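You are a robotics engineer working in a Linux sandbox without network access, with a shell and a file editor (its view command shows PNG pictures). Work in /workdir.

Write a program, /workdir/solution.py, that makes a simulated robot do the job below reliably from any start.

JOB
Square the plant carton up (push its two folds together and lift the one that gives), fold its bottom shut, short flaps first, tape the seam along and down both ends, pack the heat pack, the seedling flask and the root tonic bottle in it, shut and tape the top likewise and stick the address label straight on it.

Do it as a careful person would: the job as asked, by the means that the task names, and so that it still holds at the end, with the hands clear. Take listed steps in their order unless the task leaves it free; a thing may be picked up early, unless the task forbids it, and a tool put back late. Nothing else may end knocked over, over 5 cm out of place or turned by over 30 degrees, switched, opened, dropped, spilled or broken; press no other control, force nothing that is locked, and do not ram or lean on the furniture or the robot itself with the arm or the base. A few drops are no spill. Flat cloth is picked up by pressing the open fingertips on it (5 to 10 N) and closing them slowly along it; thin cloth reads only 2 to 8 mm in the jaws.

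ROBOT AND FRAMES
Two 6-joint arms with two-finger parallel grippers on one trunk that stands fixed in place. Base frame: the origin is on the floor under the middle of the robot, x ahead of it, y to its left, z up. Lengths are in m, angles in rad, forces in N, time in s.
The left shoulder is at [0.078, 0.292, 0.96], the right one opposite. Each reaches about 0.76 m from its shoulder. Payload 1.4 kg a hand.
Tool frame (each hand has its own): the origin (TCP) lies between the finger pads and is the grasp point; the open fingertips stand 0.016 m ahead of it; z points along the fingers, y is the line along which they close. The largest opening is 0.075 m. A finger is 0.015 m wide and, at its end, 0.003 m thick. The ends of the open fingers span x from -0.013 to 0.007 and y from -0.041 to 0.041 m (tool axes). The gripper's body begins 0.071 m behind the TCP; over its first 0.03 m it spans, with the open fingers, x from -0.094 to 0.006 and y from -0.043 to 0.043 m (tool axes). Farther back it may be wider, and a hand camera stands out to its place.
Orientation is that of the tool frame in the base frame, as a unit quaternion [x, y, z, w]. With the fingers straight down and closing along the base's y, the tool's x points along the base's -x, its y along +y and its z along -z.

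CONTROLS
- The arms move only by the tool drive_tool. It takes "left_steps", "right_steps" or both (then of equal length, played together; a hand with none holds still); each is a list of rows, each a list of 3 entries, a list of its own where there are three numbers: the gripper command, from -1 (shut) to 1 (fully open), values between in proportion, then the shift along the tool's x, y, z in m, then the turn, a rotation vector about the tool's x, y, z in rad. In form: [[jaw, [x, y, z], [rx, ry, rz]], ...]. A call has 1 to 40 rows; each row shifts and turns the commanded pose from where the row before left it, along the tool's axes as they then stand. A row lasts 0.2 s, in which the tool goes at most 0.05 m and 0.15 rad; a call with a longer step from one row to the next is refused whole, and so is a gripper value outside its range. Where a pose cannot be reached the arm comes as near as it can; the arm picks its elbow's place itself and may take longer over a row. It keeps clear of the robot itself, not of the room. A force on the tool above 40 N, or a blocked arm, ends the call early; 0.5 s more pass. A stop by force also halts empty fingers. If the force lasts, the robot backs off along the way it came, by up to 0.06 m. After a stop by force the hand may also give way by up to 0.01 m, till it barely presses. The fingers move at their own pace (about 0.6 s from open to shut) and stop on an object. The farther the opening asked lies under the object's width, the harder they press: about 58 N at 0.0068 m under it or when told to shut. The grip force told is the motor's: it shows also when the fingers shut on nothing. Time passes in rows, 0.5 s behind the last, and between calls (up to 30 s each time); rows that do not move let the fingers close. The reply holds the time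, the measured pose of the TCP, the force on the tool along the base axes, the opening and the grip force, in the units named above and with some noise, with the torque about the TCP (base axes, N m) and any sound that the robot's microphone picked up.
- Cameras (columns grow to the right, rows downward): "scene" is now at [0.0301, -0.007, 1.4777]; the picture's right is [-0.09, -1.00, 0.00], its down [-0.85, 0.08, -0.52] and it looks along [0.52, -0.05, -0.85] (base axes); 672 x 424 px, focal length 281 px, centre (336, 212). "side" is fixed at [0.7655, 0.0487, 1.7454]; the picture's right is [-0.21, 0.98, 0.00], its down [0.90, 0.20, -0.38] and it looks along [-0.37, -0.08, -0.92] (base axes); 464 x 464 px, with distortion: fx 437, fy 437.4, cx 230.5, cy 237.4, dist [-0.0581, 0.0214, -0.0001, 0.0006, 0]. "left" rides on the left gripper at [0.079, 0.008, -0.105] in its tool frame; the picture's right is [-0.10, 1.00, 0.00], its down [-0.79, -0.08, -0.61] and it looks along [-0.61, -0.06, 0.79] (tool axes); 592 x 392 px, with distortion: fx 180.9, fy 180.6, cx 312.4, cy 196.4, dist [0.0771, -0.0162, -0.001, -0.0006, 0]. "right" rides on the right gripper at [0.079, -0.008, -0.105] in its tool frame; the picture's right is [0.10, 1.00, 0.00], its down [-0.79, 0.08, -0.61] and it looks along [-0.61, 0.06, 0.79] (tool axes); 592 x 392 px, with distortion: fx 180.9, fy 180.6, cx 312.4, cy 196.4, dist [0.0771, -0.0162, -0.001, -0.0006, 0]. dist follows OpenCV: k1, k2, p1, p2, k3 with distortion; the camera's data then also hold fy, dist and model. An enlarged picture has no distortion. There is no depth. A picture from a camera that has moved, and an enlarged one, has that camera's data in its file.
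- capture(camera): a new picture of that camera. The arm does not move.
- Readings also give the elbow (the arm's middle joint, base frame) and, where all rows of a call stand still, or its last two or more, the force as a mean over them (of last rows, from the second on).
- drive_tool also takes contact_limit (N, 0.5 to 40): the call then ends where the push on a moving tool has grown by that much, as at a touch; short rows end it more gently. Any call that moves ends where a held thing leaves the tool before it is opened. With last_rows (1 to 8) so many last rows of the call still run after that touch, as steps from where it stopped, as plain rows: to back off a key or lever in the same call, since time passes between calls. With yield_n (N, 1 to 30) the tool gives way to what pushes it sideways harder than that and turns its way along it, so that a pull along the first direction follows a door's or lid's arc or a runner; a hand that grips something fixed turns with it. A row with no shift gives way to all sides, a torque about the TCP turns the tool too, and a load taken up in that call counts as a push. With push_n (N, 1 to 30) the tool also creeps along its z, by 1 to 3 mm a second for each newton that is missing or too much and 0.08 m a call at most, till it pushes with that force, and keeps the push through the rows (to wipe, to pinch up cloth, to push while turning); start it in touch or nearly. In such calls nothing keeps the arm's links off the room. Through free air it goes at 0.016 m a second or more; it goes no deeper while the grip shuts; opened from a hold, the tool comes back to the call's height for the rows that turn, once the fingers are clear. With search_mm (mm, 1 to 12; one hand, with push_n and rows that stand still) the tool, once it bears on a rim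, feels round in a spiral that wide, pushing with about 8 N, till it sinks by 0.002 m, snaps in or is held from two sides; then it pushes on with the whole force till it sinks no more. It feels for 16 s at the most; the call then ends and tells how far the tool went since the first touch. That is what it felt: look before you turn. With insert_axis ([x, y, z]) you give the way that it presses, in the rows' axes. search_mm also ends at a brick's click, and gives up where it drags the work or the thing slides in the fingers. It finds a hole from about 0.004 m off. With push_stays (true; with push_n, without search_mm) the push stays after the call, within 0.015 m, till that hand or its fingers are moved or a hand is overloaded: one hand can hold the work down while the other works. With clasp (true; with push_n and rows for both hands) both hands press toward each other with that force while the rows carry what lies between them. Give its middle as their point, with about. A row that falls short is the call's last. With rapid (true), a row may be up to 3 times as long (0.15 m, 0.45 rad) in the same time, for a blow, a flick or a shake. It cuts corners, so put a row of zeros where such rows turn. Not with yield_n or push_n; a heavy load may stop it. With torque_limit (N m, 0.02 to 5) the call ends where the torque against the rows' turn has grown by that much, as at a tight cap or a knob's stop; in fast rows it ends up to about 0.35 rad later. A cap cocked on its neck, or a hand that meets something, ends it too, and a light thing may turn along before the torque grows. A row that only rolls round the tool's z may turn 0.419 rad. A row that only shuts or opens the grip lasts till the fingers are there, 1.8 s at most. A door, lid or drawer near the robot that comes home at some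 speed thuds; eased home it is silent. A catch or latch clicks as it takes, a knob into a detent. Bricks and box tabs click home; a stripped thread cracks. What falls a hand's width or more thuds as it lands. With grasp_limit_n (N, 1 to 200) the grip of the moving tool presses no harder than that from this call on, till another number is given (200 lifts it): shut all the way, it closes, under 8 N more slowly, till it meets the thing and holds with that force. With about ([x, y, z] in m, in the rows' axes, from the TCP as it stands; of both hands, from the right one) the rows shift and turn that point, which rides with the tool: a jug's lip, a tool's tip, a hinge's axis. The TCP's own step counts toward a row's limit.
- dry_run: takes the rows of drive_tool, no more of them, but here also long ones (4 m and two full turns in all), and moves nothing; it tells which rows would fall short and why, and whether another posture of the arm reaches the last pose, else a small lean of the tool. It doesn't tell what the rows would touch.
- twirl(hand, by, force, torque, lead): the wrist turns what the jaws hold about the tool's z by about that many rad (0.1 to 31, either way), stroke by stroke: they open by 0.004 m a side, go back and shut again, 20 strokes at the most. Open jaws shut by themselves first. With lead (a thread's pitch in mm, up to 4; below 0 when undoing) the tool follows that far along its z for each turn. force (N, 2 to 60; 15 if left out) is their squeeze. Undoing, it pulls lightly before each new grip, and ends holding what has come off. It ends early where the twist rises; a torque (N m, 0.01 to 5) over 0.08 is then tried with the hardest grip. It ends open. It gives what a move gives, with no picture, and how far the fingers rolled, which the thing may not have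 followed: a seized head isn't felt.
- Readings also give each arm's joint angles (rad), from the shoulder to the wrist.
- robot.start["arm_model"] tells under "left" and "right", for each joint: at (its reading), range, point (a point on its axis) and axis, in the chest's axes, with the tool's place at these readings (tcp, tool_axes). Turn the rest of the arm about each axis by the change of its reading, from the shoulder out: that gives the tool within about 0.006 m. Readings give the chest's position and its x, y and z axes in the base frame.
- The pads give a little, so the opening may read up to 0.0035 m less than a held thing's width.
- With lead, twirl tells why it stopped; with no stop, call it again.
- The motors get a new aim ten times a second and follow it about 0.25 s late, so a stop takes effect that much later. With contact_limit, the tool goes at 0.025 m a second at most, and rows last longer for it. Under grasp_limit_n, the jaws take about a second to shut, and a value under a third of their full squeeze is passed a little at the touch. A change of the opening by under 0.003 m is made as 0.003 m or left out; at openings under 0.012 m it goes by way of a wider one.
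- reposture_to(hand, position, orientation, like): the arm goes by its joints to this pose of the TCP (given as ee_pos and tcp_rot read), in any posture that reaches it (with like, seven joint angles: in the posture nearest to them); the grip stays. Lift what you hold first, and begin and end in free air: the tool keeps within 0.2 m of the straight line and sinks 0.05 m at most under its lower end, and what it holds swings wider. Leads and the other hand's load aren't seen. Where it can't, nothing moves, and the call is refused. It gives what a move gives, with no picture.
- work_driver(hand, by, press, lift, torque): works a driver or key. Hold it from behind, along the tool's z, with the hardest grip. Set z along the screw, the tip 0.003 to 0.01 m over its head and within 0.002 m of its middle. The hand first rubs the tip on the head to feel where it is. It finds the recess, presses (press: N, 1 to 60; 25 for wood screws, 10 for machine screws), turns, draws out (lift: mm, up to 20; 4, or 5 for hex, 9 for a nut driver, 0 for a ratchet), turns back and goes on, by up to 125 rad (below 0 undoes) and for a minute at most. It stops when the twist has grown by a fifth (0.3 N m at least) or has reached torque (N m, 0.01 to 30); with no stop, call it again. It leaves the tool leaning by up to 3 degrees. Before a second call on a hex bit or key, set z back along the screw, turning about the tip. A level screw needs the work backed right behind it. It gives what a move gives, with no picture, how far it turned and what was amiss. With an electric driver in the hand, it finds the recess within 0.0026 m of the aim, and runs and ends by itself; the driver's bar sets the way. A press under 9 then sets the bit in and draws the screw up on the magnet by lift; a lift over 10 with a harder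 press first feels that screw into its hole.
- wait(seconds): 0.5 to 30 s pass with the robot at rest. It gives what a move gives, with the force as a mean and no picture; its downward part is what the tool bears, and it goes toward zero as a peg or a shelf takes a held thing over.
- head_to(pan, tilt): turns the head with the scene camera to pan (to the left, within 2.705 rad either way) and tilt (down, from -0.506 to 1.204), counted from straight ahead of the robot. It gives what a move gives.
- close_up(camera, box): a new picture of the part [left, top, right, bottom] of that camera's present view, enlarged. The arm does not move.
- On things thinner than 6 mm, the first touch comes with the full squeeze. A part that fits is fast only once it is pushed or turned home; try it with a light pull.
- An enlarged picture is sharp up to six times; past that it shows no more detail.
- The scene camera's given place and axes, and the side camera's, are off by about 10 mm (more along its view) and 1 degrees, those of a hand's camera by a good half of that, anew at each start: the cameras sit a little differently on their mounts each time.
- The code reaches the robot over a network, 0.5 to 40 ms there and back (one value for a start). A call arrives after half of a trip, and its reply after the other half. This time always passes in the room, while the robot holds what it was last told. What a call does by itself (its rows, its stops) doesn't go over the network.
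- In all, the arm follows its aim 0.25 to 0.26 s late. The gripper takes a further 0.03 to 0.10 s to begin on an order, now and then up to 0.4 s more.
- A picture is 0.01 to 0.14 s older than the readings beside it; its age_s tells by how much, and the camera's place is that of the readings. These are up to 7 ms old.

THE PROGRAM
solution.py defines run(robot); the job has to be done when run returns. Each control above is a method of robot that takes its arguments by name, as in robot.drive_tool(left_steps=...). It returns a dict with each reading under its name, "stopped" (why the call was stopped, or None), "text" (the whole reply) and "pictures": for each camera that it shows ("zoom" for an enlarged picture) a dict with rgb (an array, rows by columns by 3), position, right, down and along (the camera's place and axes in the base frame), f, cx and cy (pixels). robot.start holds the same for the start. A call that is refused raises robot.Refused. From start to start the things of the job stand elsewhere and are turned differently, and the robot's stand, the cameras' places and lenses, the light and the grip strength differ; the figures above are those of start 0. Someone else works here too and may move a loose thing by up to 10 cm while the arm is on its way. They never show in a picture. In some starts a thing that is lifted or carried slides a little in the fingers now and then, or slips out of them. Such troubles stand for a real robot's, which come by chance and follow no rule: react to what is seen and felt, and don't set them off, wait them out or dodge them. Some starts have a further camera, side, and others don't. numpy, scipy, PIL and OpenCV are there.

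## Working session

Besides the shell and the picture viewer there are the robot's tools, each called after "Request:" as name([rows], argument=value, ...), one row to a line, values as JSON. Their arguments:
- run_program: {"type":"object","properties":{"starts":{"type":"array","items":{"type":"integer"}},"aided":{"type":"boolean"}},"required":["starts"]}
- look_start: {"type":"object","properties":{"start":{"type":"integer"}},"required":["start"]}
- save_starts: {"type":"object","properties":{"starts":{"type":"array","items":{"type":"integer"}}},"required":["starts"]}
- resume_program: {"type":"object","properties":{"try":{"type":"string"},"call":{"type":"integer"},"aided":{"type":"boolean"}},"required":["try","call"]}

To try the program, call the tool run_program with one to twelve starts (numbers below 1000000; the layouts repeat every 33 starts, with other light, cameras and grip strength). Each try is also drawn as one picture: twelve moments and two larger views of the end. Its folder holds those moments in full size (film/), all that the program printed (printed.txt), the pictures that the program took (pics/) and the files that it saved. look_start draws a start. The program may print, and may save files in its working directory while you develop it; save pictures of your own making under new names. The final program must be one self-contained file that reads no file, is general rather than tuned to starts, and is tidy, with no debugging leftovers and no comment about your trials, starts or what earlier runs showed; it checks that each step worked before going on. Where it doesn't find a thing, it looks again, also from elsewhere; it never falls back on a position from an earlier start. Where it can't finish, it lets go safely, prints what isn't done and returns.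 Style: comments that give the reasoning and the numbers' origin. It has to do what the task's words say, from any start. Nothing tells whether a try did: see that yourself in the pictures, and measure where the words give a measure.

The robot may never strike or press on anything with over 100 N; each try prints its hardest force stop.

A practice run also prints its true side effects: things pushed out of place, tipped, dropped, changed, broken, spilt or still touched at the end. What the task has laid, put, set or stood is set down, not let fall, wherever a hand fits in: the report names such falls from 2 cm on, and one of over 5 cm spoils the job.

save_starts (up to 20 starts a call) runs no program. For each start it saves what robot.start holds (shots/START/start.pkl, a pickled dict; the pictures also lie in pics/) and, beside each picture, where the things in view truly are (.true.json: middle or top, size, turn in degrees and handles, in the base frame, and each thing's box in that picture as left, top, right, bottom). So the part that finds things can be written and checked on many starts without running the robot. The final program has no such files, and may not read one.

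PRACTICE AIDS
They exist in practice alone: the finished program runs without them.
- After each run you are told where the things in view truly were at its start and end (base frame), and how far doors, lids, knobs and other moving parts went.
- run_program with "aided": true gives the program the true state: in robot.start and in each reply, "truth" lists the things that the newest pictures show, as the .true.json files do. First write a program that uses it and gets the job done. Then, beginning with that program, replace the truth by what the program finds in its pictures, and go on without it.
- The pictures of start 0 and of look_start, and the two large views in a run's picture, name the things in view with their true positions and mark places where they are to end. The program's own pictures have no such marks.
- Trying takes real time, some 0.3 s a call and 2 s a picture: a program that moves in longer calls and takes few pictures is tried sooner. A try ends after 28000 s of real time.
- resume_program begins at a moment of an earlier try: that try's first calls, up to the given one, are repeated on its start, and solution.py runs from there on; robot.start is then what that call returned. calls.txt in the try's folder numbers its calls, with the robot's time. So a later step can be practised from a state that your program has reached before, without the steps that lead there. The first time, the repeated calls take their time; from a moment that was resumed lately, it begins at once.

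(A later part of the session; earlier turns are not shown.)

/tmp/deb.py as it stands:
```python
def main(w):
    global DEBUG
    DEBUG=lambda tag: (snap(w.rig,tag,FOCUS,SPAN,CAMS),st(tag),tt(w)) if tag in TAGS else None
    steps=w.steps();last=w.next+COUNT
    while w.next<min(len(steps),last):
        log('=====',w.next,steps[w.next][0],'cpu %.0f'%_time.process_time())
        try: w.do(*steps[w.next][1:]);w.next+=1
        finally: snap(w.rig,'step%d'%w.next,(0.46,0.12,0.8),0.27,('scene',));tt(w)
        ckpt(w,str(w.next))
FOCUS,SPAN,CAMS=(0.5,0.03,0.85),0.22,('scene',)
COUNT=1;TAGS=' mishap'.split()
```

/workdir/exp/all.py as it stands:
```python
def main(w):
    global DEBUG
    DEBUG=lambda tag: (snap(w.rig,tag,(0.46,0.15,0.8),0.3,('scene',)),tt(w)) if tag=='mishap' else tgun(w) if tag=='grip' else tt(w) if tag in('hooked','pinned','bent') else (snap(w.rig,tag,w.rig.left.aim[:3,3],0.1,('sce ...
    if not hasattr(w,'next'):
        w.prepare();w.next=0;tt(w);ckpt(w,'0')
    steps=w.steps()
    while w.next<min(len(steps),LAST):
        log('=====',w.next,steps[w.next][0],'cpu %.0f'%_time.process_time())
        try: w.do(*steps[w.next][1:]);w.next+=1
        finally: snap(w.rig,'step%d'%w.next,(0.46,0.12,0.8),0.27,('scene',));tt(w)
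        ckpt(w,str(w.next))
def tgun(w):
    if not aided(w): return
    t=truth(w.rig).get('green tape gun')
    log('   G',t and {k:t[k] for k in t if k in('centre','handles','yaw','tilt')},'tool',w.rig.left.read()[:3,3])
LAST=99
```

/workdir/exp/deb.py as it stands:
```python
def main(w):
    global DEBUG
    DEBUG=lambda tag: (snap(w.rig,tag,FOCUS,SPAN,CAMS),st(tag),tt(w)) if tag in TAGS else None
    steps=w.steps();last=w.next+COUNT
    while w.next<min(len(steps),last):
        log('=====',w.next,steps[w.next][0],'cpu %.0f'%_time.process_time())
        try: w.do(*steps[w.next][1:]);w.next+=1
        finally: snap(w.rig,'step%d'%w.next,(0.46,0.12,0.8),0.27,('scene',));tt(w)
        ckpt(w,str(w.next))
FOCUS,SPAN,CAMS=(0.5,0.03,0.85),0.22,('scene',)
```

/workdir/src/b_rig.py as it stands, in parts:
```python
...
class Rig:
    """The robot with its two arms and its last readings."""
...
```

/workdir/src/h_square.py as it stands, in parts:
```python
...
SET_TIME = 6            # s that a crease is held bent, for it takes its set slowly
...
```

```bash
cd /workdir && cat runs/161_start282/log.txt | cut -c1-200 | grep -v "scene \[\|^   I" | head -60; cat src/h_square.py
```

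```text
===== 2 square the carton up cpu 1
[194] flat [ 0.4529  0.0456 -0.1908] [0.505  0.1181 0.05  ]
[194] slide flat [0, 0] 0.007163489946148016
[197] carton False [0.4554 0.0463 0.7461] 2.0 [37087] fill 0.994 off 0.0035
[200] behind [array([ 0.0002, -0.0019, -0.    ]), array([0.0062, 0.0047, 0.    ])]
[207] flat [ 0.4972  0.1082 -0.037 ] [0.505  0.1182 0.05  ]
[207] slide flat [0, 0] 0.007163489946148016
[210] carton False [0.5004 0.1101 0.7461] 2.0 [44714] fill 0.995 off 0.0031
[213] behind [array([-0.0019,  0.0008, -0.    ]), array([0.0092, 0.0046, 0.    ])]
[220] flat [ 0.4986  0.1092 -0.0338] [0.505  0.1192 0.05  ]
[220] slide flat [0, 0] 0.007163489946148016
[223] carton False [0.5017 0.108  0.7461] 2.0 [45795] fill 0.995 off 0.0031
[226] behind [array([-0.0027,  0.0023, -0.    ]), array([0.0089, 0.0083, 0.    ])]
[233] flat [ 0.5016  0.1121 -0.0341] [0.505  0.1171 0.05  ]
[236] carton False [0.496  0.1146 0.7461] 2.0 [43013] fill 0.996 off 0.0056
[248] at edge [-0.1362  0.0011  0.0062]
[249] entered [-0.1311  0.0029  0.0066]
[254] hooked [-0.123   0.0003  0.0368]
[261] in [-0.1234  0.0027  0.0101]
[266] pinned depth -0.0054 z -0.0005 (np.float64(0.007627405977542765), np.float64(0.010620250113541119))
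[266] MISHAP the fingertips did not get into the carton
[267] mishap l tip [0.3727 0.1134 0.7395] m-a [-10.  -2.  -4.] a1.3 F [-7.   0.5 20.4] op 0.0000
[267] mishap r tip [ 0.2568 -0.545   0.9933] m-a [2. 1. 3.] a0.1 F [ 4.2 -4.4  2.9] op 0.0746
   T  None None None {'Kb': -3.1, 'Kt': 0.0, 'bw': 178.0, 'Fb': -0.1, 'Ft': 0.0, 'Lb': 0.2, 'Lt': 0.0, 'lw': 2.0, 'Rb': -0.1, 'rw': 2.0}
[272] carton False [0.5178 0.1113 0.7461] 2.0 [66928] fill 0.942 off 0.0134
[275] fallen? heat pack [0.5487 0.4052] score 0.50 share 0.40
[278] flat [ 0.5201  0.1112 -0.0262] [0.5151 0.1187 0.05  ]
[281] carton False [0.522  0.1113 0.7461] 2.0 [42399] fill 0.995 off 0.0056
[290] at edge [-0.1346 -0.0038  0.014 ]
[301] at edge [-0.1411 -0.0014  0.0071]
[302] entered [-0.1354  0.0009  0.008 ]
[306] hooked [-0.1272  0.0043  0.0369]
[313] in [-0.1266 -0.0003  0.0112]
[318] pinned depth 0.0019 z 0.0001 (np.float64(0.0037704071282530266), np.float64(0.05264695783894792))
[318] lift 0.008 (np.float64(0.6108652381980153), 0.2)
[335] carton False [0.5272 0.1317 0.7981] 46.76232774459556 [50886, 50906] fill 0.947 off 0.0046
[335] overbend [0.5272 0.1317] 0 8 -0.011052723226425837
[335] push left 0 0.01
[335] overbend [0.5272 0.0917] 0 8 0.0034999999999999476
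[335] carry 29 17 0.008303694485180238
[335] carry 26 21 -0.006565036359507016
[335] carry 13 13 0.014612037826363677
[335] with room -0.011052723226425837 0.01 [0.5272 0.0917]
[337] carton False [0.5266 0.1317 0.7981] 46.76232774459556 [60187] fill 0.950 off 0.0006
[345] carton False [0.5253 0.0979 0.7913] 39.60035530546027 [63872] fill 0.943 off 0.0140
[345] overbend [0.5253 0.0979] 0 8 0.0034999999999999476
[345] carry 29 17 0.008303694485180238
[345] carry 26 21 -0.006565036359507016
[345] carry 13 13 0.014612037826363593
[359] carton False [0.5292 0.0932 0.7808] 29.83414081036832 [48835, 48777] fill 0.943 off 0.1409
[360] carton True [0.5302 0.0924 0.7804] 29.47604218841154 [24184, 24172] fill 0.939 off 0.1419
[360] overbend [0.5302 0.0924] 0 8 0.0034999999999999476
[360] carry 29 17 0.008303694485180238
[360] carry 26 21 -0.006565036359507016
[360] carry 13 13 0.014612037826363677
[360] with room 0.014612037826363677 0.016612037826363675 None
[374] carton False [0.5269 0.1561 0.8185] 88.92041343323444 [47507, 47489] fill 0.952 off 0.0130
[375] carton False [0.5269 0.1554 0.8185] 88.92041343323444 [55981] fill 0.952 off 0.0006
[378] fallen? heat pack [0.5481 0.405 ] score 0.50 share 0.39
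   T  [0.532, 0.165, 0.742] -88.0 0 {'Kb': -6.2, 'Lb': 1.2, 'lw': 90.7}


# ------------------------------------------------------------ squaring it up

FLAT_ANGLE = rad(2)
ENTRY_X = 0.374         # from here on the left wrist clears the platform with the fingers as low as 33 degrees
OVERBEND = rad(137)     # as far as the walls go
TIP_MIDDLE = vec(0.002, 0, TIP)
OUTER_TIP = vec(0.002, -MAX_OPENING / 2, TIP)       # the tip of the right hand's right finger
UPPER_EDGE = vec(0.002, 0.003, TIP)                 # of the shut fingertips
LOWER_EDGE = vec(0.002, -0.003, TIP)
PIN = 18
SET_TIME = 6            # s that a crease is held bent, for it takes its set slowly
LEANS = np.radians((35, 27, 20, 12))                # the more the lifting finger leans, the less it needs friction


def rest_angle(bent):
    """Where the walls come to rest after they were bent this far."""
    return bent - rad(44) - rad(11) * math.cos(bent - rad(44))


def lifting_pose(C, angle, lean, pitch, off=0.0, x=-0.11):
    """The right hand with its outer finger against the right fold, as the right wall stands at this angle.

    The fold rests on the pad at first, the tip just under it; later the tip bears on the wall's face.
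    """
    s = min(1.0, angle / rad(50))
    reach = 0.148 + off - (0.005 * math.tan(lean)) * (1 - s) - 0.008 * s
    lean += s * (LEANS[0] - lean)
    point = (x, -0.035 - reach * math.cos(angle) - 0.003 * math.sin(angle), 0.002 + reach * math.sin(angle) * (1 - 0.2 * (1 - s)))
    return tip_pose(apply(C, point), C[:3, :3] @ rot(EY, -pitch + s * (pitch - 0.2)) @ rot(EX, lean) @ frame(-UP, EY), OUTER_TIP)


class Squaring(Turning):
    """The steps that turn the flat carton into a square tube."""

    def flat_goal(self, now):
        """Where the flat carton leaves room for both hands, with a free way there."""
        others = [t for name, t in self.things.items() if name not in ("carton", *ITEMS)]
        prints = [t.shell([0], 8) for name, t in self.things.items() if name in ("feeder", "gun")]
        far = max(self.table_edge + 0.395, corners(flat_pose(*now), FLAT_HALF)[:, 0].max())
        hand = hand_balls(MAX_OPENING)

        def gaps(place):
            return vec(*(Thing(flat_pose(*place), (*FLAT_HALF, 1.0)).gap(balls) for balls in prints))

        need = np.minimum(gaps(now), 0.012)

        def cost(goal):
            way = np.array([gaps(now + s * (goal - now)) for s in (0.25, 0.5, 0.75, 1.0)])
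            C = flat_pose(*goal)
            room = clearance(placed_balls(lifting_pose(C, 0.0, LEANS[-1], 0.6, 0.012), hand), others)
            return -(0.08 * abs(goal[2] - 0.05) + 0.05 * np.linalg.norm(goal[:2] - now[:2]) + 0.1 * abs(goal[1])
                     + 5 * max(0, ENTRY_X - (goal[0] - FLAT_HALF[0] * math.cos(goal[2])))
                     + 5 * max(0, corners(C, FLAT_HALF)[:, 0].max() - far) + 0.3 * max(0, goal[0] - 0.515)
                     + 5 * np.maximum(need - way.min(0), 0).sum() + 2 * max(0, 0.01 - room) + 0.3 * max(0, 0.035 - room))

        steps = [(0.02, 0, 0), (0, 0.02, 0), (0, 0, 0.1), (0, 0.02, 0.1), (0, 0.02, -0.1), (0.02, 0, 0.1), (0.02, 0, -0.1)]
        return max((climb(cost, (max(now[0], 0.505), now[1], yaw), steps, 4) for yaw in (0.05, now[2])), key=lambda r: r[1])[0]

    def slide_flat(self, goal):
        """Both hands press their shut fingertips on the flat carton and draw it along."""
        now, arms = self.carton.as_flat(), self.rig.arms
        way = [now] + line(now, flat_pose(*goal), 0.012, 0.05)
        spots = ([vec(-0.07, 0.135, FLAT_TOP - 0.003)], [vec(-0.07, y, FLAT_TOP) for y in (-0.025, -0.08)])
        options = {arm: [[tip_pose(apply(C, spot), rot(UP, -heading * SIDE[arm.hand]) @ rot(EY, -lean) @ frame(-UP, EY)) for C in way]
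                         for lean in (0.4, 0.55, 0.7) for heading in (0.55, 0.8, 0.3) for spot in own] for arm, own in zip(arms, spots)}
        *chosen, _ = self.best_ways({arm: [[shifted(path[0], 0.06 * UP), path[0], path[-1]] for path in paths] for arm, paths in options.items()},
                                       [lying(C, 0.0) for C in (now, now, way[-1])], dict.fromkeys(arms, 0.0), 0.008)
        note("slide flat", chosen, _)
        holds = {arm: options[arm][i] for arm, i in zip(arms, chosen)}
        for arm, path in holds.items():
            arm.jaw, arm.push_at = SHUT, TIP_MIDDLE
            self.travel(arm, shifted(path[0], 0.06 * UP))
        self.check_carton()
        self.rig.move_both(*(path[0] for path in holds.values()), step=0.02)
        self.rig.move_both(*(arm.aim for arm in arms), pushes=(-7 * UP, -7 * UP))
        drags = [2 * unit((path[-1] - path[0])[:3, 3]) - 7 * UP for path in holds.values()]
        self.rig.play({arm: path[1:] for arm, path in holds.items()}, {arm: [drag] * (len(way) - 1) for arm, drag in zip(arms, drags)})
        behind = [np.clip((arm.aim - arm.read())[:3, 3], -0.015, 0.015) * (1, 1, 0) for arm in arms]
        note("behind", behind)
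        self.rig.move_both(*(shifted(arm.aim, d) for arm, d in zip(arms, behind)), step=0.005, pushes=drags)
        self.rig.move_both(*(path[-1] for path in holds.values()))
        self.rig.move_both(*(shifted(arm.aim, 0.06 * UP) for arm in arms))
        self.set_carton(lying(way[-1], FLAT_ANGLE))

    def lay_flat_carton(self):
        for slides_left in (3, 2, 1, 0):
            self.park()
            now = see_flat(self.eyes)[0]
            if now is None:
                raise Mishap("the flat carton is not to be seen")
            self.set_carton(lying(flat_pose(*now), FLAT_ANGLE))
            goal = self.flat_goal(now)
            note("flat", now, goal)
            if not slides_left or np.all(np.abs(goal - now) < (0.006, 0.015, 0.08)):
                return
            self.slide_flat(goal)

    def plan_lift(self, C, beside):
        """The right hand's lean and pitch with most room at the fold, of those that keep off the left arm; and that room."""
        right, best = self.rig.right, (-1.0, None)
        for lift in [(lean, pitch) for lean in LEANS for pitch in (0.2, 0.4, 0.6)]:
            room = min(0.008, self.gap(right, lifting_pose(C, 0.0, *lift, 0.012), ("table", "carton", "arm"), MAX_OPENING))
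            if room > best[0] and all(balls_gap(self.balls(right, lifting_pose(C, rad(a), *lift), MAX_OPENING), beside) > 0.002
                                      for a in (0, 15, 30, 50, 90, 135)):
                best = (room, lift)
        return best

    def entry_axes(self, C):
        """The left hand's axes, as low as may be, that leave both hands room to work."""
        left, best = self.rig.left, (-0.005, None)
        for pitch, heading in ((p, h) for p in np.radians(np.arange(32, 60, 2)) for h in (-0.2, -0.1, 0.0, 0.1, 0.2)):
            R = rot(UP, heading) @ rot(EY, pitch) @ frame(EX, UP)
            T = tip_pose(apply(C, (-FLAT_HALF[0] - 0.006, 0, 0.005)), R, UPPER_EDGE)
            if self.gap(left, T, ("table", "carton", "arm"), 0.0) > 0.008:
                room = self.plan_lift(C, self.balls(left, shifted(T, 0.02 * C[:3, 0]), 0.0))[0]
                if room > best[0] + 0.004:
                    best = (room, R)
                if room > 0.004:
                    break
        if best[1] is None:
            raise Mishap("the hands find no room at the flat carton")
        return best[1]

    def pin_lower_layer(self, R):
        """Slip the left fingertips in between the two layers and press the lower one on the table.

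        Without that the stiff creases keep the carton flat, and it would rise as one with the lifted fold.
        The tips grip too well to wedge their way in. So they first hook the upper flap and bend it up as
        far as it goes, by 20 degrees, of which it keeps 7: a gap that they pass freely.
        """
        left, right = self.rig.arms
        C, nearer = self.carton.as_flat(), 0.0      # than it looks, the edge is to the left hand's readings
        X = C[:3, 0]
        left.jaw, right.jaw = SHUT, OPEN
        left.push_at, right.push_at = UPPER_EDGE, TIP_MIDDLE

        def tips(depth, z):
            return tip_pose(apply(C, (depth - nearer - FLAT_HALF[0], 0, z)), R, UPPER_EDGE)

        steady = max((tip_pose(apply(C, (0.0, -0.02, FLAT_TOP)), rot(UP, heading) @ rot(EY, -lean) @ frame(-UP, EY))
                      for heading in (1.3, 1.1, 0.9) for lean in (0.55, 0.7)),
                     key=lambda T: min(right.margin(shifted(T, 0.05 * UP)), 0.15))
        self.travel(left, tips(-0.006, 0.05))
        self.travel(right, shifted(steady, 0.05 * UP))
        self.check_carton()
        right.move(steady, step=0.02)
        right.move(steady, push=-17 * UP - 3 * X)
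        for _ in range(3):
            for z, step in ((0.012, 0.015), (0.0055, 0.003)):
                left.move(tips(-0.006, z), step=step)
                left.settle(0.0007)
            note("at edge", apply(inv(C) @ left.read(), UPPER_EDGE))
            if apply(inv(C) @ left.read(), UPPER_EDGE)[2] < 0.0078:
                break
            nearer += 0.005         # the tips stand on the flap
            left.restart()
            left.move(tips(-0.001, 0.025), tips(-0.006, 0.025))
        left.move(tips(0.003, 0.0055), step=0.002, push=3 * X)
        note("entered", apply(inv(C) @ left.read(), UPPER_EDGE))
        left.move(tips(0.005, 0.012), step=0.003, push=4 * X + 3.5 * UP)
        for z in (0.04, 0.044, 0.048, 0.052):
            left.move(tips(0.011, z), step=0.003, push=left.push)
            if apply(left.read(), UPPER_EDGE)[2] > TABLE + 0.034:
                break
        self.rig.call("wait", seconds=3)
        note("hooked", apply(inv(C) @ left.read(), UPPER_EDGE))
        if DEBUG: DEBUG("hooked")
        left.move(tips(-0.004, 0.03), step=0.004)
        left.move(tips(-0.006, 0.013), step=0.005)
        left.settle(0.001)
        left.move(tips(0.006, 0.012), tips(0.017, 0.011), step=0.003)
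        note("in", apply(inv(C) @ left.read(), UPPER_EDGE))
        left.push_at = LOWER_EDGE
        left.move(tips(0.015, 0.008), step=0.001, push=-PIN * UP + X)
        right.move(right.aim)
        right.move_by(0.05 * UP)
        self.park(right)
        view = self.eyes.close(corners(C, FLAT_HALF), margin=0.1)
        seen = flat_pose(*fit_flat(view, vec(*C[:2, 3], yaw_of(C)), ~covered(view, self.hiding(), 0.015)))
        self.set_carton(lying(seen, FLAT_ANGLE))
        x, _, z = apply(inv(seen) @ left.read(), LOWER_EDGE)
        note("pinned depth %.4f z %.4f" % (x + nearer + FLAT_HALF[0], z), apart(C, seen))
        if DEBUG: DEBUG("pinned")
        if x + nearer + FLAT_HALF[0] < 0.001 or z > 0.004:      # pressed hard, the tips read 6 mm lower than they are
            raise Mishap("the fingertips did not get into the carton")

    def open_carton(self):
        """Lift the right fold, pressing it toward the left one, and bend the walls up."""
        (left, right), C = self.rig.arms, self.carton.as_flat()
        room, lift = self.plan_lift(C, self.balls(left))
        note("lift", room, lift)
        if room < -0.005:
            raise Mishap("the right hand finds no room at the fold")
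        right.push_at = OUTER_TIP
        beside = lifting_pose(C, 0.0, *lift, 0.01)
        self.travel(right, shifted(beside, 0.09 * UP))
        right.move(shifted(beside, 0.01 * UP))
        right.settle()
        right.move(beside, step=0.004)
        right.move(lifting_pose(C, 0.0, *lift), step=0.003, push=6 * C[:3, 1])
        self.bend_walls(C, lift, 0.0, rad(97))

    def bend_walls(self, C, lift, start, end):
        """Turn the right wall from start to end, follow it back as it springs, and take both hands off."""
        (left, right), Y = self.rig.arms, C[:3, 1]
        angles = np.linspace(start, end, math.ceil((end - start) / rad(3)) + 1)[1:]
        # The creases yield at about 3 N across the wall; a squeeze keeps the fold from slipping off the pad.
        self.rig.play({right: [lifting_pose(C, a, *lift) for a in angles]},
                      {right: [3 * (UP * math.cos(a) + Y * math.sin(a)) + 6 * Y * max(0, math.cos(a)) ** 4 for a in angles]})
        self.rig.call("wait", seconds=SET_TIME)
        if DEBUG: DEBUG("bent")
        rest = rest_angle(end)
        right.move(*(lifting_pose(C, a, *lift) for a in np.linspace(end, rest + rad(5), 11)))
        right.move(shifted(right.aim, -0.04 * Y), shifted(right.aim, -0.06 * Y + 0.05 * UP), step=0.015)
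        left.move(left.aim)
        out = -FLAT_HALF[0] - 0.008 - apply(inv(C) @ left.aim, LOWER_EDGE)[0]
        left.move(shifted(left.aim, 0.012 * UP), shifted(left.aim, 0.03 * UP + out * C[:3, 0]), step=0.015)
        self.set_carton(lying(C, rest), lying(C, max(start, FLAT_ANGLE)))

    def plan_overbend(self, carton):
        """The room counts that for the next step too, which saves a push."""
        (left, right), C, angles = self.rig.arms, carton.as_flat(), np.linspace(carton.angle, OVERBEND, 4)
        pins = [tip_pose(apply(C, (x, y, BOARD)), rot(UP, heading) @ rot(EY, pitch) @ frame(EX, UP), LOWER_EDGE)
                for x in (-0.10, -0.11) for y in (0.07, 0.09, 0.11) for pitch in np.radians((34, 42, 50)) for heading in (0, -0.3, 0.3)]
        lifts = [(lean, pitch, 0.0, x) for x in (-0.01, -0.04, -0.08) for lean in LEANS[:2] for pitch in (0.2, 0.5)]
        i, k, room = self.best_ways({left: [[T] * 4 for T in pins], right: [[lifting_pose(C, a, *lift) for a in angles] for lift in lifts]},
                                    [lying(C, a) for a in angles], {left: 0.0, right: MAX_OPENING}, 0.012)
        note("overbend", carton.T[:2, 3], i, k, room)
        if room > 0.002:        # it cannot exceed the board's thickness
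            room = self.plan_turn(0, self.spot(FOLDING_SPOT), lying(C, math.pi / 2))[0]
        items = np.vstack([self.things[name].shell() for name in ITEMS])
        room = min(room, *(lying(C, a).gaps(items).min() - 0.008 for a in np.linspace(math.pi / 2, OVERBEND, 6)))
        return room, pins[i], lifts[k]

    def overbend(self):
        """Pin the floor of the half-open tube and bend the walls on past square, as far as they spring back."""
        _, pin, lift = self.with_room(self.plan_overbend)
        (left, right), C, angle = self.rig.arms, self.carton.as_flat(), self.carton.angle
        X, Y = C[:3, 0], C[:3, 1]
        left.jaw, right.jaw, left.push_at, right.push_at = SHUT, OPEN, LOWER_EDGE, OUTER_TIP
        beside = shifted(lifting_pose(C, angle, *lift), -0.02 * Y)
        self.travel(right, shifted(beside, 0.04 * UP - 0.02 * Y))
        self.travel(left, shifted(pin, 0.035 * UP - 0.04 * X))
        left.move(shifted(pin, 0.014 * UP - 0.03 * X), shifted(pin, 0.014 * UP), pin, step=0.015)
        left.move(left.aim, push=-14 * UP)
        right.move(beside, step=0.015)
        self.bend_walls(C, lift, angle, OVERBEND)

    def square_up(self):
        for _ in range(5):
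            if self.carton.angle > rad(25):
                break
            self.lay_flat_carton()
            self.pin_lower_layer(self.entry_axes(self.carton.as_flat()))
            self.open_carton()
            self.park(self.rig.right, self.rig.left)
            self.see_carton(shear=True)
        else:
            raise Mishap("the carton does not open")
        for _ in range(5):
            self.overbend()
            self.park(self.rig.right, self.rig.left)
            self.see_carton(shear=True)
            if self.carton.angle > rad(86):
                return
        raise Mishap("the carton does not stay square")
```

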